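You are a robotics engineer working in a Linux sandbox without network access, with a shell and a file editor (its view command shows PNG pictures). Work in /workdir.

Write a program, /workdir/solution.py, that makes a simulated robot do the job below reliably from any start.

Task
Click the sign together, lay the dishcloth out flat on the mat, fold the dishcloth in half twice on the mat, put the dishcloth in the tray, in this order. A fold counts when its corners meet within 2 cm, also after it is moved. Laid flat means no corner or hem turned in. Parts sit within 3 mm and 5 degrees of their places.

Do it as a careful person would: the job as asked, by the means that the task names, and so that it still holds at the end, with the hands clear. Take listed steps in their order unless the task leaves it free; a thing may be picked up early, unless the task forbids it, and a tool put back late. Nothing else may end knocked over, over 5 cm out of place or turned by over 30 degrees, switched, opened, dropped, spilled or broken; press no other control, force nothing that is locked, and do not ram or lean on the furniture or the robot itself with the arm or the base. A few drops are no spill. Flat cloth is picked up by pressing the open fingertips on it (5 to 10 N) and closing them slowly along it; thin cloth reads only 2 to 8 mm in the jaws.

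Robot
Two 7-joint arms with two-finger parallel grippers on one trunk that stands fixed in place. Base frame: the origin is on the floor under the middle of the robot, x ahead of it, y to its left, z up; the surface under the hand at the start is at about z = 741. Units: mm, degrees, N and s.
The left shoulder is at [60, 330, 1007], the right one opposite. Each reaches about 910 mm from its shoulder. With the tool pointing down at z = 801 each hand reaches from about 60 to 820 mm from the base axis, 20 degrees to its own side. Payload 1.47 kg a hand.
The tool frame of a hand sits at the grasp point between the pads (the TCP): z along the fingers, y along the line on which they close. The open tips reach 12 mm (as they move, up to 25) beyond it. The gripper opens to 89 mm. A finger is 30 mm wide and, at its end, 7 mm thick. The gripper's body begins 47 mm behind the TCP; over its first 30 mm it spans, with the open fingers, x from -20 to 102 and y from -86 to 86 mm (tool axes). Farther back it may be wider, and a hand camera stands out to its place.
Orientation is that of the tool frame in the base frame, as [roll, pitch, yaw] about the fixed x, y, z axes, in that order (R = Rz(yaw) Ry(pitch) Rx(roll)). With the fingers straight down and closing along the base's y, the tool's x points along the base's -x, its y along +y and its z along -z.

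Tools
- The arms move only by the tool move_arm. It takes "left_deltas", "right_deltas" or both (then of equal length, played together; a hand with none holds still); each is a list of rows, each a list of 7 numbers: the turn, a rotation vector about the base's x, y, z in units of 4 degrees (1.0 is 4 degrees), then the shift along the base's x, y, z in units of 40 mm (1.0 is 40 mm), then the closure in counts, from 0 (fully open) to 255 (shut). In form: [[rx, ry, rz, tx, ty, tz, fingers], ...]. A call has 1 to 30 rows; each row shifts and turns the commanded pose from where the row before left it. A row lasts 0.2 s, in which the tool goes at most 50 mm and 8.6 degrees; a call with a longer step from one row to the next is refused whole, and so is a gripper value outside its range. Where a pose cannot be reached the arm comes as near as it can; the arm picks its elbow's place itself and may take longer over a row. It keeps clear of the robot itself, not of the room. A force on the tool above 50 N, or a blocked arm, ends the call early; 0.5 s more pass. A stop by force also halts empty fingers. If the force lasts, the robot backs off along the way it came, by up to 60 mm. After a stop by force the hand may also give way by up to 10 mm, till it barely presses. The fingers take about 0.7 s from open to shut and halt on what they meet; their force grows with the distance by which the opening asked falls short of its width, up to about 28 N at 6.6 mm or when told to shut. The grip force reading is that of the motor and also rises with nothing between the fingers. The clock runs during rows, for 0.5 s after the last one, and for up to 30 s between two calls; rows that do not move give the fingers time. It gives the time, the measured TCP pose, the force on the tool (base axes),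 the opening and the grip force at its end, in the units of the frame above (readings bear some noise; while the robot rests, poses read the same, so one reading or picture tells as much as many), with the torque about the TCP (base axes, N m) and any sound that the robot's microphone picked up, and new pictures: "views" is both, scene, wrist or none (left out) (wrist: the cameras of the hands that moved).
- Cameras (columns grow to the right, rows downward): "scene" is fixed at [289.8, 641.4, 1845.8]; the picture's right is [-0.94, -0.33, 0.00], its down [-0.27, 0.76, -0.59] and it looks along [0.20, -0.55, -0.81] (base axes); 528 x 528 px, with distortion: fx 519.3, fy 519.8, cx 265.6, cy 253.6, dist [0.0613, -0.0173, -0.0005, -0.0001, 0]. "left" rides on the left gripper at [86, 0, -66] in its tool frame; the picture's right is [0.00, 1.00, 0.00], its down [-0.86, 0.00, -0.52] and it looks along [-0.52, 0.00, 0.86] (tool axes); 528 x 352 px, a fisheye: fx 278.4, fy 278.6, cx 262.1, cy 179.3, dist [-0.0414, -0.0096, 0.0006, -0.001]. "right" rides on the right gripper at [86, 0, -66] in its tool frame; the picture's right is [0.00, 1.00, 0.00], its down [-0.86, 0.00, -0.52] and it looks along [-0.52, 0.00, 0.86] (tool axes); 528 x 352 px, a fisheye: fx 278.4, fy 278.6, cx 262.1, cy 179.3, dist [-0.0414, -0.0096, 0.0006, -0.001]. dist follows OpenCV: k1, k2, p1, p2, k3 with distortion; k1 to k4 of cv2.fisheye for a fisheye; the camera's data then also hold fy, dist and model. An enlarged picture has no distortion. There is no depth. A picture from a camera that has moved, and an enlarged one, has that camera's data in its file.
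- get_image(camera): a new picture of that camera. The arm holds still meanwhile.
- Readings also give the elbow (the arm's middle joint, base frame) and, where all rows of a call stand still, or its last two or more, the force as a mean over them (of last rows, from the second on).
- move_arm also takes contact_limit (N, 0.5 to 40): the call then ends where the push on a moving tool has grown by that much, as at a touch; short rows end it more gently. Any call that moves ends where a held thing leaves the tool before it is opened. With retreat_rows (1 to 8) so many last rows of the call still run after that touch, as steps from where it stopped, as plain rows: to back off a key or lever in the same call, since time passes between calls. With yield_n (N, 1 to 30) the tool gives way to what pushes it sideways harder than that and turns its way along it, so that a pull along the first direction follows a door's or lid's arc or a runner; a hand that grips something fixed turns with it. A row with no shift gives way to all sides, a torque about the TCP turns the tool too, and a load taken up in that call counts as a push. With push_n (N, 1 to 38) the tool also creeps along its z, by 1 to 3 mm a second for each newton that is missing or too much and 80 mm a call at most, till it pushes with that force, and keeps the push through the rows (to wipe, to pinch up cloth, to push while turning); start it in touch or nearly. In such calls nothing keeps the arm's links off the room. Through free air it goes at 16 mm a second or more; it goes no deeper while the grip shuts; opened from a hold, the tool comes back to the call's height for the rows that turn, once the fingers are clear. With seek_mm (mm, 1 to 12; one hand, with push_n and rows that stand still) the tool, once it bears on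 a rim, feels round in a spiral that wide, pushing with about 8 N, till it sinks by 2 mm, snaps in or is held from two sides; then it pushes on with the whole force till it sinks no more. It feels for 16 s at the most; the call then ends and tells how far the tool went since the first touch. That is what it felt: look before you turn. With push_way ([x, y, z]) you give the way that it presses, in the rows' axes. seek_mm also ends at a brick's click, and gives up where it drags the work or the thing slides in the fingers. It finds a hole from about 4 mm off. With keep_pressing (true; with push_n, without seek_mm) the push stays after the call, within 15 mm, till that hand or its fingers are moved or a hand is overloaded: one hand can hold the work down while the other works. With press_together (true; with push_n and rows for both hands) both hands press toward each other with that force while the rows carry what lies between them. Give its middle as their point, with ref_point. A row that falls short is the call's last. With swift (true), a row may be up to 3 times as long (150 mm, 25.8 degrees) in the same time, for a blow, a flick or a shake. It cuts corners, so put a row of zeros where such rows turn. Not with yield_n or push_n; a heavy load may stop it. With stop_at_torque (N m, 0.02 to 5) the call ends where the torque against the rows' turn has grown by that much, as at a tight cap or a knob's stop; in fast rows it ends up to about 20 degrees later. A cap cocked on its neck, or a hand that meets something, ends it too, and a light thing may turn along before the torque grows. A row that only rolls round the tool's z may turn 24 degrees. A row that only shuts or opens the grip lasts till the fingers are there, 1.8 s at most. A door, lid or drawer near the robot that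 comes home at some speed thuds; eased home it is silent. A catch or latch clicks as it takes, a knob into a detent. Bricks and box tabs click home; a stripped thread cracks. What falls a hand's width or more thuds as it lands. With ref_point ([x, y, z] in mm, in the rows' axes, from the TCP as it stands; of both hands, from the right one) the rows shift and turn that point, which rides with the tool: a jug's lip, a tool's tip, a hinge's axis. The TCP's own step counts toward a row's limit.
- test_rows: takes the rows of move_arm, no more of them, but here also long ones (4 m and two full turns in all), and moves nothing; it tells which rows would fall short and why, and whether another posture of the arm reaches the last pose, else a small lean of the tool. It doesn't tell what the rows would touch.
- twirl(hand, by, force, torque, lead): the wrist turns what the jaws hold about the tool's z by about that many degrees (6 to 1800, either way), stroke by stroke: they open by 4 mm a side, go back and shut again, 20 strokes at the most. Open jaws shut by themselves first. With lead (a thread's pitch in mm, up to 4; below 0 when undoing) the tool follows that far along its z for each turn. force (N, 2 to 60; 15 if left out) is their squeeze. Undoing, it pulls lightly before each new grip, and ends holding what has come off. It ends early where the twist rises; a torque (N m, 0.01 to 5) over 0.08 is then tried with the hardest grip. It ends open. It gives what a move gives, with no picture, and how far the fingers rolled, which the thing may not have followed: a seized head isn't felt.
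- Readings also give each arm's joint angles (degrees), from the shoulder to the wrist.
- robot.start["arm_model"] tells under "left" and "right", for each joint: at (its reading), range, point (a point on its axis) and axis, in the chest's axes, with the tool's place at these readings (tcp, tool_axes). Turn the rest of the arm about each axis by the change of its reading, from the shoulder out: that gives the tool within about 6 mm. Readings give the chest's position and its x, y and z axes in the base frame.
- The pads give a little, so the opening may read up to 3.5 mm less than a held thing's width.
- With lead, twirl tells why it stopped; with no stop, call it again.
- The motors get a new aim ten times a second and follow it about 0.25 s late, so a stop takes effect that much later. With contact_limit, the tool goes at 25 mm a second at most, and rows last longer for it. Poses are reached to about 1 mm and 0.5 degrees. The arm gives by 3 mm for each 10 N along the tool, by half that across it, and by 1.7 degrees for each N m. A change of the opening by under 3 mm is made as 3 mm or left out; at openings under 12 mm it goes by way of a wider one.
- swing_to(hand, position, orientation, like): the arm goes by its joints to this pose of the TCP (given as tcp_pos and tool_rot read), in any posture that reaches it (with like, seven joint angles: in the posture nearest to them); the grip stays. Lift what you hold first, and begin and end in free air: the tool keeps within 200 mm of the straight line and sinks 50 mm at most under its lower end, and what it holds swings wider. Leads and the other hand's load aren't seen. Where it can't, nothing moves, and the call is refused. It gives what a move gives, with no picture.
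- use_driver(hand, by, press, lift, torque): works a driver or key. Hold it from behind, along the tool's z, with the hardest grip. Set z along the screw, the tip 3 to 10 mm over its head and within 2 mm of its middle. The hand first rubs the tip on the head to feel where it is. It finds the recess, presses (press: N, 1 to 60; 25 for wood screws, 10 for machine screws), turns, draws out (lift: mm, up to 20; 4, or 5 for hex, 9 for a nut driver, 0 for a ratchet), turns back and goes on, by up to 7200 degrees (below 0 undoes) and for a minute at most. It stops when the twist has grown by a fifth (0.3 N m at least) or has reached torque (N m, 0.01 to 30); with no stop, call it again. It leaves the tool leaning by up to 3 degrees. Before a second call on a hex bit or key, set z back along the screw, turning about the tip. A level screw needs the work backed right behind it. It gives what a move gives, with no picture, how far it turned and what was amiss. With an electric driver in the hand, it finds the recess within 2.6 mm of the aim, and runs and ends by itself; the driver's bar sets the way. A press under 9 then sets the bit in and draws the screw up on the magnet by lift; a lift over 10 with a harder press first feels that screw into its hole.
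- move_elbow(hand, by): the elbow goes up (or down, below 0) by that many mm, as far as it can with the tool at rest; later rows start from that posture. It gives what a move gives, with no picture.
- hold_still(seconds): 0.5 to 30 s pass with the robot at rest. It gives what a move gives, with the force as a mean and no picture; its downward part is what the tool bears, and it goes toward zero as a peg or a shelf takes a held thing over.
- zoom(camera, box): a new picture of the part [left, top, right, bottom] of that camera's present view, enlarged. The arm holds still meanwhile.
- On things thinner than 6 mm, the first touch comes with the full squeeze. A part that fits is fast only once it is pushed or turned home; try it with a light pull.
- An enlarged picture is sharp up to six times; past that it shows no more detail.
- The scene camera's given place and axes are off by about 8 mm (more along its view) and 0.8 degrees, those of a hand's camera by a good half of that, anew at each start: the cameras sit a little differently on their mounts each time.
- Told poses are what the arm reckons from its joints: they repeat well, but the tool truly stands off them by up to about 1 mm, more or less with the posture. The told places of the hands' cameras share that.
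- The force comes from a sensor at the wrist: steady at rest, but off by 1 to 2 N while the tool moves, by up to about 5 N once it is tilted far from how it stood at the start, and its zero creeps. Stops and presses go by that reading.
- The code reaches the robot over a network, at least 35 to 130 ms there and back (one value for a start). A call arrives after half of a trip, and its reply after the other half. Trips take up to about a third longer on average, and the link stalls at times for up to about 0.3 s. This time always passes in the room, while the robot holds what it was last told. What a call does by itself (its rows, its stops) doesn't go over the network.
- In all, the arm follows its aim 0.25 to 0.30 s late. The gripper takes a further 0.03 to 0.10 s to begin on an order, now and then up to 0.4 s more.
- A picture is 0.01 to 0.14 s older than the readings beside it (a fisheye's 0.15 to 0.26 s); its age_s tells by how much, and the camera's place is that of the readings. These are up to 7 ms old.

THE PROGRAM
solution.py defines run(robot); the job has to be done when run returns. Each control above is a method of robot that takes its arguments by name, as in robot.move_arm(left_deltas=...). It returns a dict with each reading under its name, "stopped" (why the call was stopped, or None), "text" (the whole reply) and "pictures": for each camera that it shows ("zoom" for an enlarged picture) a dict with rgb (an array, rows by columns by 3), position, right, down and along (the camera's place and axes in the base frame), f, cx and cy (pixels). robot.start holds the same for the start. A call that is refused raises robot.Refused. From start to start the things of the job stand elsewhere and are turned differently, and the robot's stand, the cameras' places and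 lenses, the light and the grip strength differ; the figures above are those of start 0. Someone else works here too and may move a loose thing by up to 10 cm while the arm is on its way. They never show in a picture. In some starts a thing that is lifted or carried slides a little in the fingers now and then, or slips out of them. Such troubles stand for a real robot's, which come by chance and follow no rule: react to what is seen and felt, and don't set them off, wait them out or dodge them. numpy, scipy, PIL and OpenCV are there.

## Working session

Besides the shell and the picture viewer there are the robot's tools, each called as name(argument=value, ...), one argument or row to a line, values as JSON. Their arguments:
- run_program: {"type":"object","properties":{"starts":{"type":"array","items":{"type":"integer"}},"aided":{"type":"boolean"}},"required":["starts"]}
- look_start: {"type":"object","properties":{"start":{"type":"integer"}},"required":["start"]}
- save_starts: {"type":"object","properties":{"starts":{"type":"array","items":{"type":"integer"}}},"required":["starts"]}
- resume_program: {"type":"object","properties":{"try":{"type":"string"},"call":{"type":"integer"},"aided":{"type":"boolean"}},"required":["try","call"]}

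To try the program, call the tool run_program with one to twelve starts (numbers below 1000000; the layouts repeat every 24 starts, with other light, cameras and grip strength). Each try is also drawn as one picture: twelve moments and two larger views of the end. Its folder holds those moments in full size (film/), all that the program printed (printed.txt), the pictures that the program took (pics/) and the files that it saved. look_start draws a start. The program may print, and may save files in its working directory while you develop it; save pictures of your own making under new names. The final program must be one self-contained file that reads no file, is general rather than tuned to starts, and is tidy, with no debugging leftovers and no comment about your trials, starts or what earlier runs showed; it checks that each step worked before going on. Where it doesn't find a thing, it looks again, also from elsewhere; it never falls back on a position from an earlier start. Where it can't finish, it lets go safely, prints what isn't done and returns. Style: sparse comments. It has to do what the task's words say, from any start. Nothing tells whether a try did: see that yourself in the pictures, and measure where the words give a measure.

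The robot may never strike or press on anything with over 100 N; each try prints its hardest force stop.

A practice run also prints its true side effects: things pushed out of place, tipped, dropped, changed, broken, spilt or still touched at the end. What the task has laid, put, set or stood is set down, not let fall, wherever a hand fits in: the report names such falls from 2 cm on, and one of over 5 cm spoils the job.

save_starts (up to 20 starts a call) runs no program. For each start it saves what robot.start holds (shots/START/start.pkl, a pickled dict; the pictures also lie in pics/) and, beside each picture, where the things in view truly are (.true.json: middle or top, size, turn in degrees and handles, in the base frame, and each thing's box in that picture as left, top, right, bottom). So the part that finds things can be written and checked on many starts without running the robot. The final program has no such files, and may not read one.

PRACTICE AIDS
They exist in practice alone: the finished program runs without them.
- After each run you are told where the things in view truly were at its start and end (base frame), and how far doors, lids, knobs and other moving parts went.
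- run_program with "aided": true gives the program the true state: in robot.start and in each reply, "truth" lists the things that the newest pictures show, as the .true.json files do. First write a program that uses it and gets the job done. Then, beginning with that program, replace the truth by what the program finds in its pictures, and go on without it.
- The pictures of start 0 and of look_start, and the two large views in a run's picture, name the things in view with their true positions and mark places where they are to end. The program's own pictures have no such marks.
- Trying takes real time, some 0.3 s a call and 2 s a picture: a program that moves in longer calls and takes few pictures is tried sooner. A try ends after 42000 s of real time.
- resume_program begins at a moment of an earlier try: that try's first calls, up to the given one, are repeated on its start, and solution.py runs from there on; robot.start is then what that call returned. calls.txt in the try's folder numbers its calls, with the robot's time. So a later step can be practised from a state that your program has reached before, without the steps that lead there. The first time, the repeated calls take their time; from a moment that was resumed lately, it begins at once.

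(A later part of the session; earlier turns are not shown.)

run_program(
  starts=[144,145,146,147,148,149,150,152,153,154,155,156],
  aided=true,
)

```text
start 144: the program ran to its end; ended at 872 s after 573 calls; force stops 0; side effects: none; picture: runs/147_start144/film.png
truly, at the start (base frame, mm): card frame middle [678.0, -317.0, 769.0], turned -164.0 degrees; offer card middle [693.0, 149.0, 778.0], turned -87.0 degrees; header clip middle [688.0, 272.0, 755.0], turned 82.0 degrees; sign post middle [685.0, -209.0, 749.0], turned 176.0 degrees; sign post middle [670.0, -111.0, 749.0], turned 98.0 degrees; dishcloth middle [458.0, 253.0, 739.0], its own corners [[316.0, 462.0, 741.0], [273.0, 199.0, 674.0], [592.0, 52.0, 742.0], [691.0, 315.0, 741.0]], 100% lying open; mat top [490.0, -100.0, 741.0], turned -90.0 degrees; show tray top [545.0, -543.0, 744.0], turned -80.0 degrees; tray middle [545.0, -543.0, 771.0], turned -80.0 degrees; sign foot middle [715.0, 0.0, 752.0], turned -90.0 degrees
truly, at the end (base frame, mm): card frame middle [715.0, -1.0, 842.0], turned -90.0 degrees; offer card middle [715.0, -2.0, 860.0], turned -90.0 degrees; header clip middle [714.0, -2.0, 895.0], turned 90.0 degrees; sign post middle [715.0, 31.0, 790.0], turned -147.0 degrees; sign post middle [715.0, -33.0, 790.0], turned -149.0 degrees; dishcloth middle [575.0, -519.0, 751.0], its own corners [[615.0, -421.0, 769.0], [614.0, -421.0, 767.0], [616.0, -418.0, 769.0], [616.0, -418.0, 765.0]], 25% lying open; mat top [490.0, -100.0, 741.0], turned -90.0 degrees; show tray top [545.0, -543.0, 744.0], turned -80.0 degrees; tray middle [545.0, -543.0, 771.0], turned -80.0 degrees
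Done.

start 145: the program ran to its end; ended at 906 s after 576 calls; force stops 0; side effects: none; picture: runs/147_start145/film.png
truly, at the start (base frame, mm): card frame middle [697.0, -111.0, 769.0], turned 155.0 degrees; offer card middle [720.0, 269.0, 778.0], turned -76.0 degrees; header clip middle [720.0, 394.0, 755.0], turned -136.0 degrees; sign post middle [685.0, 221.0, 750.0], turned -93.0 degrees; sign post middle [765.0, 160.0, 749.0], turned -97.0 degrees; dishcloth middle [477.0, 346.0, 741.0], its own corners [[274.0, 496.0, 736.0], [271.0, 214.0, 738.0], [672.0, 204.0, 741.0], [676.0, 479.0, 741.0]], 100% lying open; mat top [490.0, 0.0, 741.0], turned -90.0 degrees; show tray top [533.0, -393.0, 744.0], turned -91.0 degrees; card block middle [718.0, 269.0, 750.0], turned -76.0 degrees; sign foot middle [715.0, 100.0, 752.0], turned -90.0 degrees; tray middle [533.0, -393.0, 771.0], turned -91.0 degrees
truly, at the end (base frame, mm): card frame middle [714.0, 100.0, 842.0], turned 89.0 degrees; offer card middle [713.0, 101.0, 860.0], turned -91.0 degrees; header clip middle [712.0, 100.0, 895.0], turned 89.0 degrees; sign post middle [714.0, 68.0, 790.0], turned -157.0 degrees; sign post middle [714.0, 132.0, 790.0], turned 157.0 degrees; dishcloth middle [479.0, -372.0, 751.0], its own corners [[539.0, -288.0, 770.0], [528.0, -280.0, 771.0], [533.0, -277.0, 773.0], [534.0, -278.0, 768.0]], 26% lying open; mat top [490.0, 0.0, 741.0], turned -90.0 degrees; show tray top [533.0, -393.0, 744.0], turned -91.0 degrees; tray middle [533.0, -393.0, 771.0], turned -91.0 degrees
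Done.

start 146: the program ran to its end; ended at 1250 s after 897 calls; force stops 0; side effects: price header is still touched; picture: runs/147_start146/film.png
truly, at the start (base frame, mm): card frame middle [746.0, -218.0, 768.0], turned 42.0 degrees; offer card middle [724.0, 163.0, 778.0], turned -62.0 degrees; header clip middle [749.0, 254.0, 755.0], turned -138.0 degrees; sign post middle [667.0, -189.0, 749.0], turned -68.0 degrees; dishcloth middle [449.0, 237.0, 739.0], its own corners [[273.0, 397.0, 711.0], [276.0, 119.0, 690.0], [634.0, 90.0, 742.0], [655.0, 361.0, 741.0]], 95% lying open; mat top [490.0, -100.0, 741.0], turned -90.0 degrees; show tray top [610.0, -449.0, 744.0], turned -94.0 degrees; tray middle [610.0, -449.0, 771.0], turned -94.0 degrees
truly, at the end (base frame, mm): card frame middle [714.0, 0.0, 842.0], turned 89.0 degrees; offer card middle [714.0, 1.0, 860.0], turned -91.0 degrees; header clip middle [331.0, 599.0, 994.0], turned -135.0 degrees; sign post middle [714.0, -32.0, 790.0], turned -11.0 degrees; sign post middle [715.0, 32.0, 790.0], turned -90.0 degrees; dishcloth middle [383.0, 237.0, 721.0], its own corners [[292.0, 395.0, 624.0], [283.0, 118.0, 604.0], [549.0, 83.0, 742.0], [570.0, 363.0, 741.0]], 75% lying open; mat top [490.0, -100.0, 741.0], turned -90.0 degrees; show tray top [610.0, -449.0, 744.0], turned -94.0 degrees; tray middle [610.0, -449.0, 771.0], turned -94.0 degrees
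Trying again: the foot has been moved.
Trying again: the foot has been moved.
Trying again: the clip does not go in.
Trying again: the clip does not go in.
Trying again: the clip does not go in.
Trying again: the clip cannot be set down.
Trying again: the clip does not go in.
Trying again: the clip cannot be set down.
Trying again: the foot was not found.
Trying again: the foot was not found.
Trying again: the foot was not found.
Trying again: the foot was not found.
Trying again: the foot was not found.
Trying again: the foot was not found.
Trying again: the foot was not found.
Trying again: the foot was not found.
Trying again: the foot was not found.
Trying again: the foot was not found.
Stopped: the clip could not be fitted.
Not done: clicking the sign together; laying the cloth out; folding the cloth; putting the cloth in the tray.

start 147: the program ran to its end; ended at 923 s after 616 calls; force stops 0; side effects: none; picture: runs/147_start147/film.png
truly, at the start (base frame, mm): card frame middle [620.0, -316.0, 769.0], turned -156.0 degrees; offer card middle [679.0, 106.0, 778.0], turned -88.0 degrees; header clip middle [637.0, 122.0, 755.0], turned -90.0 degrees; sign post middle [657.0, -143.0, 749.0], turned 165.0 degrees; sign post middle [663.0, -226.0, 749.0], turned -94.0 degrees; dishcloth middle [408.0, 213.0, 740.0], its own corners [[218.0, 345.0, 702.0], [217.0, 64.0, 725.0], [614.0, 87.0, 741.0], [593.0, 368.0, 741.0]], 100% lying open; mat top [440.0, -150.0, 741.0], turned -90.0 degrees; show tray top [544.0, -545.0, 744.0], turned -101.0 degrees; sign foot middle [665.0, -50.0, 752.0], turned -90.0 degrees; tray middle [544.0, -545.0, 771.0], turned -101.0 degrees; card block middle [677.0, 106.0, 750.0], turned -88.0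 degrees
truly, at the end (base frame, mm): card frame middle [664.0, -50.0, 842.0], turned -90.0 degrees; offer card middle [665.0, -49.0, 860.0], turned -90.0 degrees; header clip middle [665.0, -51.0, 895.0], turned -90.0 degrees; sign post middle [665.0, -82.0, 790.0], turned -140.0 degrees; sign post middle [665.0, -18.0, 790.0], turned -152.0 degrees; dishcloth middle [483.0, -512.0, 751.0], its own corners [[546.0, -429.0, 773.0], [546.0, -431.0, 766.0], [537.0, -421.0, 780.0], [539.0, -423.0, 775.0]], 26% lying open; mat top [440.0, -150.0, 741.0], turned -90.0 degrees; show tray top [544.0, -545.0, 744.0], turned -101.0 degrees; tray middle [544.0, -545.0, 771.0], turned -101.0 degrees
Trying again: the post does not go in.
Done.

start 148: the program ran to its end; ended at 1051 s after 646 calls; force stops 0; side effects: none; picture: runs/147_start148/film.png
truly, at the start (base frame, mm): card frame middle [619.0, -209.0, 769.0], turned 18.0 degrees; offer card middle [644.0, 78.0, 778.0], turned -92.0 degrees; header clip middle [706.0, 148.0, 755.0], turned 96.0 degrees; sign post middle [659.0, -328.0, 749.0], turned 115.0 degrees; sign post middle [742.0, -320.0, 749.0], turned -153.0 degrees; dishcloth middle [402.0, 270.0, 739.0], its own corners [[249.0, 472.0, 741.0], [223.0, 204.0, 671.0], [547.0, 77.0, 742.0], [631.0, 345.0, 741.0]], 100% lying open; mat top [440.0, -150.0, 741.0], turned -90.0 degrees; show tray top [490.0, -585.0, 744.0], turned -92.0 degrees; card block middle [642.0, 78.0, 750.0], turned -92.0 degrees; sign foot middle [665.0, -50.0, 752.0], turned -90.0 degrees; tray middle [490.0, -585.0, 771.0], turned -92.0 degrees; leaflet middle [859.0, 28.0, 873.0], turned -92.0 degrees
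truly, at the end (base frame, mm): card frame middle [663.0, -50.0, 842.0], turned 91.0 degrees; offer card middle [663.0, -49.0, 860.0], turned -89.0 degrees; header clip middle [663.0, -48.0, 895.0], turned 91.0 degrees; sign post middle [664.0, -82.0, 790.0], turned -157.0 degrees; sign post middle [663.0, -18.0, 790.0], turned -150.0 degrees; dishcloth middle [438.0, -568.0, 750.0], its own corners [[518.0, -497.0, 750.0], [520.0, -476.0, 758.0], [538.0, -500.0, 745.0], [503.0, -483.0, 746.0]], 29% lying open; mat top [440.0, -150.0, 741.0], turned -90.0 degrees; show tray top [490.0, -585.0, 744.0], turned -92.0 degrees; tray middle [490.0, -585.0, 771.0], turned -92.0 degrees
Done.

start 149: the program ran to its end; ended at 826 s after 527 calls; force stops 0; side effects: none; picture: runs/147_start149/film.png
truly, at the start (base frame, mm): card frame middle [683.0, -55.0, 768.0], turned -178.0 degrees; offer card middle [697.0, 162.0, 778.0], turned -103.0 degrees; header clip middle [634.0, 251.0, 755.0], turned 95.0 degrees; sign post middle [738.0, -223.0, 749.0], turned 125.0 degrees; sign post middle [677.0, -166.0, 749.0], turned -86.0 degrees; dishcloth middle [400.0, 307.0, 739.0], its own corners [[221.0, 406.0, 675.0], [227.0, 132.0, 738.0], [622.0, 213.0, 741.0], [561.0, 488.0, 741.0]], 100% lying open; mat top [440.0, -50.0, 741.0], turned -90.0 degrees; show tray top [524.0, -487.0, 744.0], turned -81.0 degrees; tray middle [524.0, -487.0, 771.0], turned -81.0 degrees; card block middle [696.0, 162.0, 750.0], turned -103.0 degrees; sign foot middle [665.0, 50.0, 752.0], turned -90.0 degrees
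truly, at the end (base frame, mm): card frame middle [665.0, 49.0, 842.0], turned -89.0 degrees; offer card middle [665.0, 49.0, 860.0], turned 92.0 degrees; header clip middle [665.0, 49.0, 895.0], turned 92.0 degrees; sign post middle [665.0, 18.0, 790.0], turned -167.0 degrees; sign post middle [665.0, 82.0, 790.0], turned -150.0 degrees; dishcloth middle [505.0, -478.0, 750.0], its own corners [[545.0, -375.0, 758.0], [545.0, -373.0, 757.0], [554.0, -373.0, 755.0], [558.0, -376.0, 749.0]], 26% lying open; mat top [440.0, -50.0, 741.0], turned -90.0 degrees; show tray top [524.0, -487.0, 744.0], turned -81.0 degrees; tray middle [524.0, -487.0, 771.0], turned -81.0 degrees
Done.

start 150: the program ran to its end; ended at 858 s after 546 calls; force stops 0; side effects: none; picture: runs/147_start150/film.png
truly, at the start (base frame, mm): card frame middle [730.0, -184.0, 768.0], turned 11.0 degrees; offer card middle [705.0, 273.0, 778.0], turned -88.0 degrees; header clip middle [632.0, 271.0, 755.0], turned 58.0 degrees; sign post middle [732.0, 163.0, 749.0], turned -108.0 degrees; sign post middle [698.0, 32.0, 749.0], turned -12.0 degrees; dishcloth middle [421.0, 375.0, 740.0], its own corners [[241.0, 553.0, 741.0], [213.0, 275.0, 709.0], [593.0, 205.0, 742.0], [638.0, 483.0, 741.0]], 100% lying open; mat top [440.0, 50.0, 741.0], turned -90.0 degrees; show tray top [475.0, -394.0, 744.0], turned -90.0 degrees; tray middle [475.0, -394.0, 771.0], turned -90.0 degrees
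truly, at the end (base frame, mm): card frame middle [665.0, 150.0, 842.0], turned 90.0 degrees; offer card middle [666.0, 151.0, 860.0], turned -90.0 degrees; header clip middle [667.0, 151.0, 895.0], turned -89.0 degrees; sign post middle [665.0, 118.0, 790.0], turned 159.0 degrees; sign post middle [665.0, 182.0, 790.0], turned 160.0 degrees; dishcloth middle [444.0, -377.0, 750.0], its own corners [[507.0, -286.0, 761.0], [505.0, -286.0, 760.0], [499.0, -279.0, 770.0], [501.0, -281.0, 764.0]], 27% lying open; mat top [440.0, 50.0, 741.0], turned -90.0 degrees; show tray top [475.0, -394.0, 744.0], turned -90.0 degrees; tray middle [475.0, -394.0, 771.0], turned -90.0 degrees
Done.

start 152: the program ran to its end; ended at 905 s after 571 calls; force stops 0; side effects: none; picture: runs/147_start152/film.png
truly, at the start (base frame, mm): card frame middle [684.0, -127.0, 768.0], turned -114.0 degrees; offer card middle [679.0, 257.0, 778.0], turned -88.0 degrees; header clip middle [702.0, 403.0, 755.0], turned 6.0 degrees; sign post middle [610.0, 261.0, 749.0], turned -27.0 degrees; sign post middle [803.0, -183.0, 749.0], turned 130.0 degrees; dishcloth middle [409.0, 314.0, 740.0], its own corners [[273.0, 526.0, 741.0], [222.0, 265.0, 677.0], [545.0, 121.0, 742.0], [633.0, 347.0, 741.0]], 97% lying open; mat top [440.0, 0.0, 741.0], turned -90.0 degrees; show tray top [522.0, -421.0, 744.0], turned -87.0 degrees; tray middle [522.0, -421.0, 771.0], turned -87.0 degrees; card block middle [677.0, 256.0, 750.0], turned -88.0 degrees; sign foot middle [665.0, 100.0, 752.0], turned -90.0 degrees; stock carton middle [870.0, -520.0, 795.0], turned -90.0 degrees
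truly, at the end (base frame, mm): card frame middle [665.0, 99.0, 842.0], turned -90.0 degrees; offer card middle [664.0, 98.0, 860.0], turned -90.0 degrees; header clip middle [665.0, 99.0, 895.0], turned -90.0 degrees; sign post middle [665.0, 67.0, 790.0], turned 159.0 degrees; sign post middle [665.0, 131.0, 790.0], turned -127.0 degrees; dishcloth middle [468.0, -403.0, 750.0], its own corners [[534.0, -317.0, 765.0], [534.0, -319.0, 754.0], [525.0, -304.0, 771.0], [528.0, -307.0, 765.0]], 26% lying open; mat top [440.0, 0.0, 741.0], turned -90.0 degrees; show tray top [522.0, -421.0, 744.0], turned -87.0 degrees; tray middle [522.0, -421.0, 771.0], turned -87.0 degrees
Done.

start 153: the program crashed; ended at 540 s after 370 calls; force stops 0; side effects: price header is still touched; picture: runs/147_start153/film.png
truly, at the start (base frame, mm): card frame middle [617.0, -348.0, 769.0], turned 26.0 degrees; offer card middle [626.0, 85.0, 778.0], turned -78.0 degrees; header clip middle [719.0, 137.0, 755.0], turned -104.0 degrees; sign post middle [661.0, -264.0, 749.0], turned -124.0 degrees; sign post middle [740.0, -372.0, 749.0], turned -28.0 degrees; dishcloth middle [470.0, 277.0, 741.0], its own corners [[259.0, 416.0, 741.0], [270.0, 134.0, 741.0], [672.0, 145.0, 741.0], [661.0, 426.0, 741.0]], 100% lying open; mat top [440.0, -150.0, 741.0], turned -90.0 degrees; show tray top [560.0, -562.0, 744.0], turned -90.0 degrees; card block middle [625.0, 85.0, 750.0], turned -78.0 degrees; sign foot middle [665.0, -50.0, 752.0], turned -90.0 degrees
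truly, at the end (base frame, mm): card frame middle [665.0, -50.0, 842.0], turned 89.0 degrees; offer card middle [664.0, -49.0, 860.0], turned -91.0 degrees; header clip middle [663.0, -50.0, 895.0], turned 89.0 degrees; sign post middle [665.0, -18.0, 790.0], turned -79.0 degrees; sign post middle [665.0, -82.0, 790.0], turned -165.0 degrees; dishcloth middle [470.0, 277.0, 741.0], its own corners [[259.0, 416.0, 741.0], [270.0, 134.0, 741.0], [672.0, 145.0, 741.0], [661.0, 426.0, 741.0]], 100% lying open; mat top [440.0, -150.0, 741.0], turned -90.0 degrees; show tray top [560.0, -562.0, 744.0], turned -90.0 degrees; sign foot middle [665.0, -50.0, 752.0], turned -90.0 degrees; leaflet middle [859.0, -50.0, 873.0], turned -90.0 degrees; card block middle [624.0, 85.0, 750.0], turned -78.0 degrees
Trying again: the left hand did not arrive: stopped in row 3 (left hand): the held thing left the tool; the commanded pose is now the measured one.
Trying again: the clip slipped out of the fingers.
solution.py:1766: RuntimeWarning: invalid value encountered in arccos
  dbg('press left', hand.p - p, hand.side, round(np.degrees(np.arccos(-R[2, 2]))))  #dbg
Traceback (most recent call last):
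  File "solution.py", line 2452, in run
    do_sign(rig)
    ~~~~~~~^^^^^
  File "solution.py", line 2435, in do_sign
    build_sign(rig)
    ~~~~~~~~~~^^^^^
  File "solution.py", line 1920, in build_sign
    mount(rig, kind, next(part for part in rig.all(host) if host is Foot or part.host), place)
    ~~~~~^^^^^^^^^^^^^^^^^^^^^^^^^^^^^^^^^^^^^^^^^^^^^^^^^^^^^^^^^^^^^^^^^^^^^^^^^^^^^^^^^^^^^
  File "solution.py", line 1895, in mount
    click_in(hand, foot, host, seat)
    ~~~~~~~~^^^^^^^^^^^^^^^^^^^^^^^^
  File "solution.py", line 1725, in click_in
    press_home(rig, part)
    ~~~~~~~~~~^^^^^^^^^^^
  File "solution.py", line 1766, in press_home
    dbg('press left', hand.p - p, hand.side, round(np.degrees(np.arccos(-R[2, 2]))))  #dbg
                                             ~~~~~^^^^^^^^^^^^^^^^^^^^^^^^^^^^^^^^^
ValueError: cannot convert float NaN to integer

start 154: the program ran to its end; ended at 777 s after 513 calls; force stops 0; side effects: none; picture: runs/147_start154/film.png
truly, at the start (base frame, mm): card frame middle [700.0, -240.0, 768.0], turned -79.0 degrees; offer card middle [743.0, 162.0, 778.0], turned -100.0 degrees; header clip middle [721.0, 269.0, 755.0], turned -3.0 degrees; sign post middle [676.0, -98.0, 750.0], turned -20.0 degrees; sign post middle [767.0, -70.0, 749.0], turned 109.0 degrees; dishcloth middle [461.0, 312.0, 740.0], its own corners [[267.0, 431.0, 698.0], [274.0, 153.0, 736.0], [673.0, 198.0, 741.0], [637.0, 477.0, 741.0]], 100% lying open; mat top [490.0, -50.0, 741.0], turned -90.0 degrees; show tray top [592.0, -472.0, 744.0], turned -91.0 degrees; tray middle [592.0, -472.0, 771.0], turned -91.0 degrees; sign foot middle [715.0, 50.0, 752.0], turned -90.0 degrees
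truly, at the end (base frame, mm): card frame middle [715.0, 50.0, 842.0], turned 90.0 degrees; offer card middle [715.0, 50.0, 860.0], turned -90.0 degrees; header clip middle [714.0, 50.0, 895.0], turned -90.0 degrees; sign post middle [715.0, 18.0, 790.0], turned -156.0 degrees; sign post middle [715.0, 82.0, 790.0], turned 165.0 degrees; dishcloth middle [529.0, -453.0, 750.0], its own corners [[589.0, -360.0, 764.0], [589.0, -364.0, 760.0], [583.0, -356.0, 771.0], [586.0, -358.0, 767.0]], 27% lying open; mat top [490.0, -50.0, 741.0], turned -90.0 degrees; show tray top [592.0, -472.0, 744.0], turned -91.0 degrees; tray middle [592.0, -472.0, 771.0], turned -91.0 degrees
Done.

start 155: the program ran to its end; ended at 729 s after 467 calls; force stops 0; side effects: none; picture: runs/147_start155/film.png
truly, at the start (base frame, mm): card frame middle [715.0, -44.0, 768.0], turned 104.0 degrees; offer card middle [625.0, 317.0, 778.0], turned -119.0 degrees; header clip middle [757.0, 408.0, 755.0], turned -20.0 degrees; sign post middle [694.0, -169.0, 749.0], turned -71.0 degrees; sign post middle [615.0, 53.0, 750.0], turned -17.0 degrees; dishcloth middle [399.0, 460.0, 739.0], its own corners [[233.0, 651.0, 740.0], [225.0, 379.0, 673.0], [556.0, 277.0, 742.0], [623.0, 550.0, 741.0]], 99% lying open; mat top [440.0, 50.0, 741.0], turned -90.0 degrees; show tray top [565.0, -367.0, 744.0], turned -94.0 degrees; card block middle [623.0, 318.0, 750.0], turned -119.0 degrees; tray middle [565.0, -367.0, 771.0], turned -94.0 degrees
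truly, at the end (base frame, mm): card frame middle [665.0, 150.0, 842.0], turned 90.0 degrees; offer card middle [665.0, 151.0, 860.0], turned 90.0 degrees; header clip middle [666.0, 151.0, 895.0], turned -90.0 degrees; sign post middle [664.0, 118.0, 790.0], turned -150.0 degrees; sign post middle [665.0, 182.0, 790.0], turned -130.0 degrees; dishcloth middle [504.0, -342.0, 751.0], its own corners [[559.0, -257.0, 768.0], [560.0, -256.0, 767.0], [553.0, -248.0, 777.0], [554.0, -248.0, 774.0]], 25% lying open; mat top [440.0, 50.0, 741.0], turned -90.0 degrees; show tray top [565.0, -367.0, 744.0], turned -94.0 degrees; tray middle [565.0, -367.0, 771.0], turned -94.0 degrees
Done.

start 156: the program ran to its end; ended at 801 s after 496 calls; force stops 0; side effects: none; picture: runs/147_start156/film.png
truly, at the start (base frame, mm): card frame middle [670.0, -179.0, 768.0], turned 164.0 degrees; offer card middle [667.0, 197.0, 778.0], turned -78.0 degrees; header clip middle [578.0, 326.0, 755.0], turned 92.0 degrees; sign post middle [657.0, -271.0, 749.0], turned -3.0 degrees; sign post middle [686.0, -101.0, 749.0], turned -130.0 degrees; dishcloth middle [389.0, 295.0, 738.0], its own corners [[229.0, 465.0, 707.0], [228.0, 188.0, 672.0], [565.0, 133.0, 742.0], [595.0, 389.0, 745.0]], 91% lying open; mat top [440.0, -50.0, 741.0], turned -90.0 degrees; show tray top [509.0, -455.0, 744.0], turned -94.0 degrees; card block middle [665.0, 196.0, 750.0], turned -78.0 degrees; tray middle [509.0, -455.0, 771.0], turned -94.0 degrees
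truly, at the end (base frame, mm): card frame middle [670.0, -179.0, 768.0], turned 164.0 degrees; offer card middle [667.0, 197.0, 778.0], turned -78.0 degrees; header clip middle [578.0, 326.0, 755.0], turned 92.0 degrees; sign post middle [644.0, -326.0, 749.0], turned -79.0 degrees; sign post middle [665.0, 82.0, 790.0], turned -156.0 degrees; dishcloth middle [330.0, 296.0, 719.0], its own corners [[243.0, 462.0, 625.0], [234.0, 191.0, 593.0], [486.0, 133.0, 742.0], [521.0, 412.0, 741.0]], 74% lying open; mat top [440.0, -50.0, 741.0], turned -90.0 degrees; show tray top [509.0, -455.0, 744.0], turned -94.0 degrees; tray middle [509.0, -455.0, 771.0], turned -94.0 degrees
Trying again: the post was not gripped.
Stopped: the post was not found.
Not done: clicking the sign together; laying the cloth out; folding the cloth; putting the cloth in the tray.
```

```bash
cd /workdir; cat lg.sh ov.sh pk.sh; sed -n 60,145p src/dbg.py; grep -n -i "clip\|foot has\|Trying" runs/147_start146/log.txt | cut -c1-170 | sed -n 1,110p
```

```text
#!/bin/bash
# lg.sh rundir from to
awk -v a=$2 -v b=$3 '{n=substr($1,2)+0} n>=a&&n<=b' runs/$1/log.txt | grep -v "^#[0-9]*       *\[" | grep -v "near cloth" | sed 's/the commanded pose is now the measured one//; s/  */ /g' | cut -c1-${4:-150}
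#!/bin/bash
# ov.sh cols W run:idx ...
cd /workdir; rm -f tmp/a.png; python3 - "$@" <<'Q'
import sys,cv2,numpy as np
exec(open('tmp/lib.py').read().split('def save')[1].split('def closeups')[0].join(['def save','']))
save('a.png',[cv2.imread('runs/%s/m%03d.jpg'%(a.split(':')[0],int(a.split(':')[1])))[...,::-1] for a in sys.argv[3:]],int(sys.argv[1]),int(sys.argv[2]))
Q
#!/bin/bash
# pk.sh cols glob... : last matching picture(s) of each run
cd /workdir; rm -f tmp/a.png; python3 - "$@" <<'P'
import sys,glob,cv2,numpy as np
exec(open('tmp/lib.py').read().split('def save')[1].split('def closeups')[0].join(['def save','']))
cols,W,sl,pat=int(sys.argv[1]),int(sys.argv[2]),sys.argv[3],sys.argv[4]; ims=[]
for d in sys.argv[5:]:
    for f in eval('sorted(glob.glob(d+"/pics/"+pat))[%s]'%sl):
        im=np.uint8(255*(cv2.imread(f)[...,::-1]/255)**.8).copy(); cv2.putText(im,d.split('start')[-1]+' '+f.split('/')[-1][:-4],(5,22),0,.7,(255,0,255),2); ims.append(im)
save('a.png',ims,cols,W)
P
    return s
def all_truth(rig):
    T={}
    for r in [rig.robot.start]+LOG:
        for t in r.get('truth') or []: T.setdefault(t['name'],{})[tuple(np.round(np.array(t.get('centre',t.get('top')))/30)) if 'post' in t['name'] else 0]=t
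    return {k:list(v.values()) for k,v in T.items()}

def dbg2(*a): print('#%d'%len(LOG),*a,file=open('log.txt','a'))
def dbg(*a): dbg2(*a); QUIET or print('#%d'%len(LOG),*a)
QUIET=True
def _failed(self,*a):
    import traceback; dbg2('FAILED',*a,'<',' '.join(f.name for f in traceback.extract_stack()[-2:-7:-1])); Exception.__init__(self,*a)
Failed.__init__=_failed
_rec=recognise
def recognise(rig,part,eye):
    global MUTE
    MUTE=[]; ok=_rec(rig,part,eye); (dbg2 if ok else dbg)(' rec m%d'%len(SHOTS),part.name,ok,np.round(MUTE,2),part.centre.round()); MUTE=None
    return ok
def corners_true(rig,fresh=False):
    if fresh: rig.call('get_image',camera='scene')
    t=truth(rig,'dishcloth',False)
    return np.array(t[0]['own_corners'])[ORDER or [0,1,2,3]] if t else np.zeros((4,3))
def spread(C): return max(norm(a-c) for a in C for c in C)
def fmt(a): return str(np.round(a).astype(int).tolist()).replace(' ','')
ORDER=[]
def report(rig,cloth,tag):
    C=corners_true(rig,True); M=rig.mat[0]; head='%s m%.2f a%.2f yaw %.0f'%(tag,cloth.match,cloth.area/cloth.size.prod(),cloth.yaw)
    if not C.any(): return dbg(head)
    dbg2(tag,fmt(C-M))
    if tag in ('open','cover'):
        C0=np.array(truth(rig,'dishcloth',False)[0]['own_corners']); ORDER[:]=[int(((C0-C0.mean(0))@d).argmax()) for d in ((-1,-1,0),(-1,1,0),(1,1,0),(1,-1,0))]
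        err=max(min(norm(c[:2]-k[:2]) for k in cloth.corners) for c in C)
        return dbg(head,'at',fmt((cloth.p-M)[:2]),'warp %.0f err %.0f'%(cloth.warp,err))
    v=cloth.R[:,0]*np.sign(cloth.R[1,0]); u=np.cross(v,Z)*CFG['way']
    if tag=='strip': return dbg(head,'B-T left,right',fmt((C[0]-C[1])@np.array([u,v]).T),fmt((C[3]-C[2])@np.array([u,v]).T))
    dbg(head,fmt((C[[0,2,3]]-C[1])@np.array([u,v,Z]).T),'SPREAD %.0f'%spread(C))
def hung(rig,tag,u):
    C=corners_true(rig,True); w=[float(h.width) for h in rig.hands if h.opening==0]
    if not C.any(): return dbg(tag,w)
    if spread(C)>200: return dbg(tag,fmt((C[0]-C[1])@np.array([u,-Z]).T),fmt((C[3]-C[2])@np.array([u,-Z]).T),w)
    u=u*np.sign((truth(rig,'dishcloth',False)[0]['centre']-C.mean(0))@u); dbg(tag,fmt((C[[0,2,3]]-C[1])@np.array([u,-Z]).T),'S%.0f'%spread(C),w)
def recall(robot):
    p=[t for t in robot.start['truth'] if t['name']=='dishcloth'][0]['centre']
    for n in range(24):
        for f in __import__('glob').glob('/workdir/shots/%d/pics/*.true.json'%n):
            j=__import__('json').load(open(f)); j=j if isinstance(j,list) else next(v for v in j.values() if isinstance(v,list))
            if any(t['name']=='dishcloth' and norm(np.subtract(t['centre'],p))<2.5 for t in j):
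                rig=restore(robot,sorted(__import__('glob').glob('/workdir/states/%d.pkl'%(72+n)))[0]); fake_sign(rig); rig.layout=72+n; return rig
def keep(rig,name='state.pkl'):
    pickle.dump(dict(tray=(rig.tray.centre,rig.tray.R,rig.tray.half*2),mat=rig.mat,low=rig.low,high=rig.high,fixtures={k:[(b.centre,b.R,b.half*2) for b in v] for k,v in rig.fixtures.items()},parts=[(q.name,q.pose) for q in rig.parts],mounts=[h.eye.mount for h in rig.hands]),open(name,'wb'))
def restore(robot,path):
    st=pickle.load(open(path,'rb')); rig=Rig(robot); rig.mat,rig.low,rig.high=st['mat'],st['low'],st['high']
    rig.fixtures={k:[Box(*b) for b in v] for k,v in st['fixtures'].items()}
    if len(rig.fixtures['tray'])==1: rig.tray=rig.fixtures['tray'][0]; rig.fixtures['tray']=walls(rig.tray)
    else: rig.tray=Box(*st['tray'])
    rig.parts=[{'foot':Foot,'post':Post,'frame':Frame,'card':Card,'clip':Clip}[n](*pose) for n,pose in st['parts']]
    for h,m in zip(rig.hands,st['mounts']): h.eye.mount,h.eye.calibrated=m,True
    return rig
def fake_sign(rig):
    f=rig.all(Foot)[0]; rig.fixtures['sign']=[Box(f.p+Z*85,f.R,(96,22,170))]
CFG=dict(film=0,bite=25,sh=3.5,zb=7,d1=17,pull=0,way=-1,H=85,dx=62,gx=65,px=530,al=12,v=12,so=10)
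def peek(rig,tag,zoom=None):
    C=corners_true(rig,True); dbg(tag,fmt(C-rig.mat[0]),'spread %.0f'%spread(C) if spread(C)<100 else '')
    return C
def shot(rig,tag):
    if not CFG['pics']: return
    peek(rig,tag); pic=LOG[-1]['pictures']['scene']; v=View(pic,Z,np.eye(3),0); u=v.project(at(rig.mat[0],800)); u=np.clip(u,110,418)
    rig.call('zoom',camera='scene',box=[int(k) for k in (*(u-110),*(u+110))])
def trace(rig,tag,way,second):
    if second or not CFG['trace']: return
    C=corners_true(rig,True); a,b=rig.left.p,rig.right.p; u=unit(at(a-b,0)); d=(C-(a+b)/2)@u
    dbg2(tag,'hem %.1f'%d.mean(),fmt(d)); CFG.setdefault('hems',[]).append(round(d.mean(),1))
def scene_box(rig,P,hw):
    pic=[r for r in LOG if 'scene' in (r.get('pictures') or {})][-1]['pictures']['scene']; u=np.clip(View(pic,Z,np.eye(3),0).project(P),hw,528-hw)
    return [int(k) for k in (*(u-hw),*(u+hw))]
def laid(rig,tag,u,v):
    C=corners_true(rig,True)
    if not C.any(): return dbg(tag)
    dbg(tag,fmt((C[[0,2,3]]-C[1])@np.array([u,v,Z]).T),'y%.0f'%(C[1]-rig.mat[0])[1])
def QUIETLY(f,*a):
    global QUIET
    q,QUIET=QUIET,True; f(*a); QUIET=q
def sign_report(rig):
    T=rig.call('get_image',camera='scene').get('truth') or []
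    f=[t for t in T if t['name']=='sign foot']
    if f: dbg('SIGN',*[t['name'].split()[-1]+fmt(np.subtract(t['centre'],at(f[0]['centre'],0))) for t in T if t['name'] in ('sign post','card frame','offer card','header clip')])
7:#92 near cloth clip 96.0 False
8:#92  rec m9 clip True [1. 1. 1.] [749. 254. 755.]
116:#330 FAILED the foot has been moved < sight_in click_in mount build_sign do_sign
140:#377 near cloth clip 200.0 False
141:#377  rec m163 clip True [1.   1.   1.   0.42 0.41 0.42] [749. 254. 755.]
142:#377 PLAN clip left True
143:#381   meas m163 clip sup 1.00 [749.  254.4 755. ] d [-0.2  0.5  0.1] [ 0.  -0.   0.2]
144:#394   meas m164 clip sup 0.95 [714.3  -0.6 951.9] d [-0.4  0.   4.5] [ 0.2 -0.   0. ]
146:#396 FAILED the foot has been moved < sight_in click_in mount build_sign do_sign
149:#414   meas m171 clip sup 0.96 [718.    0.1 946.1] d [0.1 0.1 0.2] [-0.1  0.   0. ]
152:#418   meas m177 clip sup 0.92 [718.    0.  946.1] d [-0.  -0.1  0. ] [ 0. -0. -0.]
154:#423 clip 0 0 left [-0.64  0.24 14.  ] [-0.3  0.   0.1]
159:#429 clip 0 1 left [-0.84  0.24 13.8 ] [-0.4 -0.2  0.1]
164:#436 clip 0 -1 left [ 1.26  0.54 13.9 ] [-0.4  0.   0. ]
169:#443 clip 1.3 0 left [ 0.86  0.94 13.9 ] [-0.4 -0.1  0.2]
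174:#450 clip -1.3 0 left [-0.04 -1.96 13.9 ] [-0.5  0.  -0.1]
179:#457 clip 0 2 left [-1.94  0.04 13.7 ] [-0.7  0.1 -0.1]
184:#464 clip 0 -2 left [ 1.96 -0.16 13.8 ] [-0.4 -0.1 -0.1]
189:#468 FAILED the clip does not go in < click_in mount build_sign do_sign run
192:#492 near cloth clip 200.0 False
193:#492  rec m188 clip True [1.   1.   1.   0.11 0.12 0.11] [ 499. -134.  755.]
194:#492 PLAN clip left True
195:#497   meas m188 clip sup 1.00 [ 496.  -135.3  754.8] d [-3.  -1.2  0. ] [ 0.   0.  -0.3]
196:#510   meas m189 clip sup 0.96 [715.5   0.  953.2] d [-0.4 -0.6  6.6] [ 0.9 -0.1 -0.1]
199:#514   meas m195 clip sup 0.94 [715.5   0.  953.2] d [-0. -0.  0.] [ 0. -0. -0.]
201:#518 clip 0 0 left [-0.14 -0.23 13.82] [-0.7 -0.3  0.1]
206:#525 clip 0 1 left [-0.74 -0.93 13.72] [-0.5 -0.2  0.1]
211:#532 clip 0 -1 left [ 0.86  0.27 13.52] [-0.8 -0.4  0.1]
216:#539 clip 1.3 0 left [ 0.56  1.17 13.62] [-0.7 -0.4  0.4]
221:#546 clip -1.3 0 left [ 0.06 -1.63 13.52] [-0.7 -0.3  0.3]
226:#553 clip 0 2 left [-1.64  0.37 13.72] [-0.6 -0.2 -0.1]
231:#560 clip 0 -2 left [ 2.46 -0.43 13.42] [-0.7  0.2 -0.1]
236:#564 FAILED the clip does not go in < click_in mount build_sign do_sign run
239:#583   meas m200 clip sup 0.96 [717.1   0.4 947.7] d [-0.1  0.1  0.3] [-0.6 -0.  -0.1]
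242:#587   meas m206 clip sup 0.94 [717.1   0.4 947.7] d [ 0. -0.  0.] [-0. -0.  0.]
244:#592 clip 0 0 left [ 0.84 -0.44 13.29] [-0.7 -0.3  0.1]
249:#599 clip 0 1 left [-0.26 -0.14 13.19] [-0.4 -0.5  0. ]
254:#606 clip 0 -1 left [ 2.04  0.06 13.19] [-0.7 -0.1  0.1]
259:#612 clip 1.3 0 left [ 0.14  1.16 12.99] [-0.5 -0.5  0.2]
264:#619 clip -1.3 0 left [-0.06 -1.64 13.19] [-0.8 -0.4 -0.2]
269:#626 clip 0 2 left [-1.86 -0.34 13.09] [-0.7 -0.2  0.2]
274:#633 clip 0 -2 left [ 2.74 -0.54 13.09] [-0.6 -0.1  0.1]
279:#637 FAILED the clip does not go in < click_in mount build_sign do_sign run
282:#647 FAILED the clip cannot be set down < put_aside mount build_sign do_sign run
286:#668   meas m217 clip sup 0.96 [717.2   0.7 947.3] d [ 0.2  0.4 -0.4] [0.1 0.  0. ]
289:#672   meas m223 clip sup 0.94 [717.2   0.7 947.3] d [-0.  0.  0.] [-0. -0.  0.]
291:#677 clip 0 0 left [ 0.33  0.5  12.97] [-0.5  0.   0.5]
296:#684 clip 0 1 left [-0.67  0.5  12.87] [-0.5 -0.2 -0.2]
301:#691 clip 0 -1 left [ 1.53  0.2  12.77] [-0.6  0.2  0. ]
306:#697 clip 1.3 0 left [-0.17  1.2  12.77] [-0.6 -0.4 -0.2]
311:#704 clip -1.3 0 left [ 0.33 -0.7  12.87] [-0.7 -0.2  0.1]
316:#711 clip 0 2 left [-1.67 -0.   12.67] [-0.5 -0.2  0.1]
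321:#718 clip 0 -2 left [ 3.03  0.4  12.37] [-0.4 -0.1 -0.1]
326:#722 FAILED the clip does not go in < click_in mount build_sign do_sign run
329:#732 FAILED the clip cannot be set down < put_aside mount build_sign do_sign run
370:#894 FAILED the clip cannot be set down < put_aside withdraw run <module> _run_code
```

```bash
cd /workdir && sed -n 100,195p runs/147_start146/log.txt | cut -c1-170; sed -n 279,335p runs/147_start146/log.txt | grep -v "^#[0-9]*       *\[" | cut -c1-170; ./ov.sh 4 1600 147_start146:171 147_start146:172 147_start146:173 147_start146:174 147_start146:175 147_start146:176 147_start146:177 147_start146:178
```

```text
#304   meas m97 frame sup 0.87 [714.6  -0.  842.1] d [-0.3  0.2  0.8] [ 0.1 -0.1  0.5]
#304 check frame 0.87 0.8
#308 near cloth card 164.0 False
#308  rec m104 card True [0.98 0.98 0.98 0.17 0.16 0.18] [725. 162. 778.]
#308 PLAN card left True
#314   meas m104 card sup 0.94 [728.  159.5 777.9] d [ 3.3 -3.   0. ] [ 1.4 -2.6  0.3]
#328   meas m105 card sup 0.75 [716.    4.9 914.9] d [0.2 4.6 6.4] [0.3 0.1 0.1]
#328   meas m107 card sup 0.46 [715.7   3.5 899.9] d [-0.1  3.2 -0.6] [-0.1 -0.3 -0.3]
#328   meas m109 card sup 0.45 [715.6   2.7 889.4] d [-0.2  2.4 -3.2] [-1.4 -0.1  0.1]
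#328   meas m111 card sup 0.30 [715.6  -5.1 910.3] d [0. 0. 0.] [0. 0. 0.]
#328   meas m113 card sup 0.24 [715.6  -5.1 902.3] d [0. 0. 0.] [0. 0. 0.]
#328   meas m115 card sup 0.24 [715.6  -5.1 894.3] d [0. 0. 0.] [0. 0. 0.]
#328   meas m117 card sup 0.77 [715.9   4.2 914.1] d [-0.1 -1.8  6.4] [-8.   0.1 -0. ]
#328   meas m119 card sup 0.42 [715.9   4.7 900. ] d [-0.1 -1.3  0.3] [-7.3  0.3  0.1]
#328   meas m121 card sup 0.45 [715.9   5.6 890.8] d [-0.1 -0.4 -0.9] [-4.8  0.3  0.1]
#330   meas m123 foot sup 0.43 [714.6  -0.9 751.7] d [-1.1 -0.8 -0.1] [0.  0.  1.5]
#330 FAILED the foot has been moved < sight_in click_in mount build_sign do_sign
#337  rec m128 foot False [0.49 0.52 0.19] [715.  -1. 752.]
#341 near cloth foot 184.0 False
#341  rec m131 foot True [0.73 0.2  0.68] [717.   1. 753.]
#350   meas m131 card sup 0.75 [716.6   1.1 911.2] d [-0.3 -0.1 -0. ] [-0.1 -0.1 -0. ]
#350   meas m133 card sup 0.75 [716.7   1.1 911.2] d [-0.3 -0.1  8. ] [-0.1 -0.1 -0. ]
#350   meas m135 card sup 0.45 [716.7   1.1 893.7] d [-0.2 -0.  -1.6] [-0.  -0.1 -0.1]
#350   meas m137 card sup 0.73 [716.1  -0.4 911.6] d [-0.8  2.8 -0.5] [ 9.5  0.  -0.5]
#350   meas m139 card sup 0.78 [716.8  -0.4 911.1] d [-0.2  2.9  7. ] [ 9.7 -0.2 -0.1]
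#350   meas m141 card sup 0.17 [716.9  -3.2 896.1] d [0. 0. 0.] [0. 0. 0.]
#350   meas m143 card sup 0.76 [716.6   1.1 911.2] d [-0.3 -4.5  0.1] [-10.   -0.1  -0.1]
#350   meas m145 card sup 0.73 [716.6   0.4 910.3] d [-0.3 -5.3  7.2] [-8.2 -0.3 -0.3]
#350   meas m147 card sup 0.38 [716.8   3.4 894.8] d [-0.2 -2.3 -0.3] [-1.1 -0.   0. ]
#352   meas m149 foot sup 0.44 [714.5  -0.8 752.3] d [-2.2 -1.8 -0.3] [ 0.   0.  -0.2]
#354   meas m151 frame sup 0.33 [714.5  -0.8 841.6] d [0. 0. 0.] [0. 0. 0.]
#354   meas m153 card sup 0.63 [716.6   1.1 911.2] d [-0. -0.  0.] [-0. -0.  0.]
#354   meas m154 foot sup 0.34 [714.5  -0.8 752.3] d [0. 0. 0.] [0. 0. 0.]
#359 card 0 0 left [-0.36 -0.36  5.31] [-0.3  0.3  0.4]
#360       [-0.5  0.1  0. ] [ 0.4 -0.7  3.7]  
#361       [-0.4  0.   0. ] [ 0.4 -0.1  6.6]  
#362       [-0.4  0.1  0. ] [-0.4 -0.5 10.8]  
#370   meas m155 foot sup 0.52 [718.3  -0.7 752.2] d [ 3.7  0.1 -0.1] [-0.  -0.  -1.4]
#370   meas m156 card sup 0.97 [718.1  -1.1 861.6] d [-0.1 -0.4  0.8] [-0.6 -0.   0.1]
#370 check card 0.97 0.8
#377 near cloth clip 200.0 False
#377  rec m163 clip True [1.   1.   1.   0.42 0.41 0.42] [749. 254. 755.]
#377 PLAN clip left True
#381   meas m163 clip sup 1.00 [749.  254.4 755. ] d [-0.2  0.5  0.1] [ 0.  -0.   0.2]
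#394   meas m164 clip sup 0.95 [714.3  -0.6 951.9] d [-0.4  0.   4.5] [ 0.2 -0.   0. ]
#396   meas m166 foot sup 0.43 [717.6  -0.5 752.4] d [3.1 0.4 0.1] [-0.  -0.  -4.1]
#396 FAILED the foot has been moved < sight_in click_in mount build_sign do_sign
#405 near cloth foot 185.0 False
#405  rec m171 foot True [0.75 0.9  0.74] [717.   1. 753.]
#414   meas m171 clip sup 0.96 [718.    0.1 946.1] d [0.1 0.1 0.2] [-0.1  0.   0. ]
#416   meas m173 foot sup 0.46 [717.5  -0.4 752.7] d [ 0.7 -1.1  0.2] [ 0.  -0.  -3.4]
#418   meas m175 card sup 0.62 [717.2  -0.4 861.9] d [-0.3  0.   0.7] [ 0.1  0.1 -0. ]
#418   meas m177 clip sup 0.92 [718.    0.  946.1] d [-0.  -0.1  0. ] [ 0. -0. -0.]
#418   meas m178 foot sup 0.48 [717.5  -0.4 752.7] d [-0. -0.  0.] [ 0. -0.  0.]
#423 clip 0 0 left [-0.64  0.24 14.  ] [-0.3  0.   0.1]
#424       [ 0.4  0.1 -0.1] [-0.1  0.   2.9]  
#425       [-0.7  0.4 -0.4] [-0.2 -0.3  5.3]  
#426       [-0.5  0.1 -0.5] [-0.2  0.5  6.8]  
#427   pushed [-1.24  0.34 13.8 ] [-0.5 -0.1  0.2]
#429 clip 0 1 left [-0.84  0.24 13.8 ] [-0.4 -0.2  0.1]
#430       [-0.4 -0.1 -0.1] [0.  0.3 3.1]  
#431       [-1.  -0.2 -0.1] [0.4 0.  5.5]  
#432       [-0.9  0.  -0.2] [ 0.2 -0.3  7.1]  
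#433   pushed [-1.84  0.14 13.9 ] [0.  0.  0.4]
#436 clip 0 -1 left [ 1.26  0.54 13.9 ] [-0.4  0.   0. ]
#437       [-0.5  0.1 -0.2] [0.  0.1 2.9]  
#438       [-0.1  0.1 -0.3] [0.  0.1 4.8]  
#439       [-1.   0.2 -0.3] [ 0.6 -0.1  6.5]  
#440   pushed [ 0.66  0.64 13.7 ] [-0.3 -0.1  1.6]
#443 clip 1.3 0 left [ 0.86  0.94 13.9 ] [-0.4 -0.1  0.2]
#444       [-1.5  0.1 -0.1] [-0.2 -0.5  2.8]  
#445       [-1.   0.2 -0.2] [ 0.  -0.3  4.6]  
#446       [-1.3  0.3 -0.3] [ 0.  -0.4  6.7]  
#447   pushed [-0.94  1.44 13.8 ] [-0.1 -0.3  1.6]
#450 clip -1.3 0 left [-0.04 -1.96 13.9 ] [-0.5  0.  -0.1]
#451       [-0.4  0.3 -0.1] [ 0.  -0.3  2.8]  
#452       [-0.5  0.6 -0.1] [-0.3  0.2  4.6]  
#453       [-0.1  0.7 -0.2] [-0.1  0.2  6.4]  
#454   pushed [ 0.26 -0.96 13.9 ] [-0.6 -0.6  0.2]
#457 clip 0 2 left [-1.94  0.04 13.7 ] [-0.7  0.1 -0.1]
#458       [-1.   0.1  0.2] [-0.1 -0.2  3.2]  
#459       [-0.6  0.2  0.1] [-0.1  0.   5.1]  
#460       [-0.4  0.1  0. ] [-0.1  0.   7.2]  
#461   pushed [-2.64  0.14 13.9 ] [-0.7 -0.1  0. ]
#464 clip 0 -2 left [ 1.96 -0.16 13.8 ] [-0.4 -0.1 -0.1]
#465       [ 0.2  0.  -0.1] [ 0.1 -0.2  2.3]  
#466       [-0.5  0.1  0.1] [ 0.  -0.1  5.2]  
#467       [-0.5  0.3  0. ] [-0.1 -1.   6.9]  
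#468   pushed [ 1.66  0.04 14.1 ] [-0.4 -0.2  0.2]
#468 FAILED the clip does not go in < click_in mount build_sign do_sign run
#478 near cloth foot 185.0 False
#478  rec m182 foot True [0.77 0.78 0.45] [716.   1. 753.]
#492 near cloth clip 200.0 False
#492  rec m188 clip True [1.   1.   1.   0.11 0.12 0.11] [ 499. -134.  755.]
#492 PLAN clip left True
#497   meas m188 clip sup 1.00 [ 496.  -135.3  754.8] d [-3.  -1.2  0. ] [ 0.   0.  -0.3]
#637 FAILED the clip does not go in < click_in mount build_sign do_sign run
#647 near cloth foot 185.0 False
#647  rec m211 foot True [0.74 0.42 0.71] [717.   1. 753.]
#647 FAILED the clip cannot be set down < put_aside mount build_sign do_sign run
#653  rec m214 foot False [0.52 0.57 0.1 ] [717.   1. 753.]
#659 near cloth foot 184.0 False
#659  rec m217 foot True [0.64 0.16 0.59] [717.   1. 753.]
#668   meas m217 clip sup 0.96 [717.2   0.7 947.3] d [ 0.2  0.4 -0.4] [0.1 0.  0. ]
#670   meas m219 foot sup 0.50 [720.6  -0.3 752.3] d [ 3.5 -1.2 -0.2] [-0. -0. -0.]
#672   meas m221 card sup 0.67 [719.8  -0.3 862.6] d [ 0.2 -0.   0.1] [ 0.  -0.3 -0. ]
#672   meas m223 clip sup 0.94 [717.2   0.7 947.3] d [-0.  0.  0.] [-0. -0.  0.]
#672   meas m224 foot sup 0.58 [720.6  -0.2 752.3] d [-0.   0.1 -0. ] [-0. -0.  0.]
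#677 clip 0 0 left [ 0.33  0.5  12.97] [-0.5  0.   0.5]
#681   pushed [-1.17  0.5  12.87] [-0.6 -0.4  0.4]
#684 clip 0 1 left [-0.67  0.5  12.87] [-0.5 -0.2 -0.2]
#688   pushed [-2.17  0.7  12.67] [-0.3 -0.1  1.9]
#691 clip 0 -1 left [ 1.53  0.2  12.77] [-0.6  0.2  0. ]
#695   pushed [ 0.53  0.4  12.77] [-0.4 -0.1  0.3]
#697 clip 1.3 0 left [-0.17  1.2  12.77] [-0.6 -0.4 -0.2]
#701   pushed [-0.67  1.2  12.77] [-0.4 -0.2  0.1]
#704 clip -1.3 0 left [ 0.33 -0.7  12.87] [-0.7 -0.2  0.1]
#708   pushed [-0.97 -0.4  12.87] [-0.6 -0.3  0.2]
#711 clip 0 2 left [-1.67 -0.   12.67] [-0.5 -0.2  0.1]
#715   pushed [-2.57  0.1  12.77] [-0.3 -0.1  0.5]
#718 clip 0 -2 left [ 3.03  0.4  12.37] [-0.4 -0.1 -0.1]
#722   pushed [ 1.53  0.2  12.37] [-0.4  0.1  0.3]
#722 FAILED the clip does not go in < click_in mount build_sign do_sign run
#732 near cloth foot 200.0 False
#732  rec m228 foot True [0.73 0.7  0.67] [717.   1. 753.]
#732 FAILED the clip cannot be set down < put_aside mount build_sign do_sign run
#738  rec m231 foot False [0.44 0.62 0.18] [717.   1. 753.]
#744  rec m234 foot False [0.57 0.56 0.54] [717.   1. 753.]
#750  rec m237 foot False [0.43 0.58 0.18] [717.   1. 753.]
#750 FAILED the foot was not found < mount build_sign do_sign run <module>
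#754  rec m240 foot False [0.4  0.62 0.19] [717.   1. 753.]
#760  rec m243 foot False [0.56 0.49 0.55] [717.   1. 753.]
```

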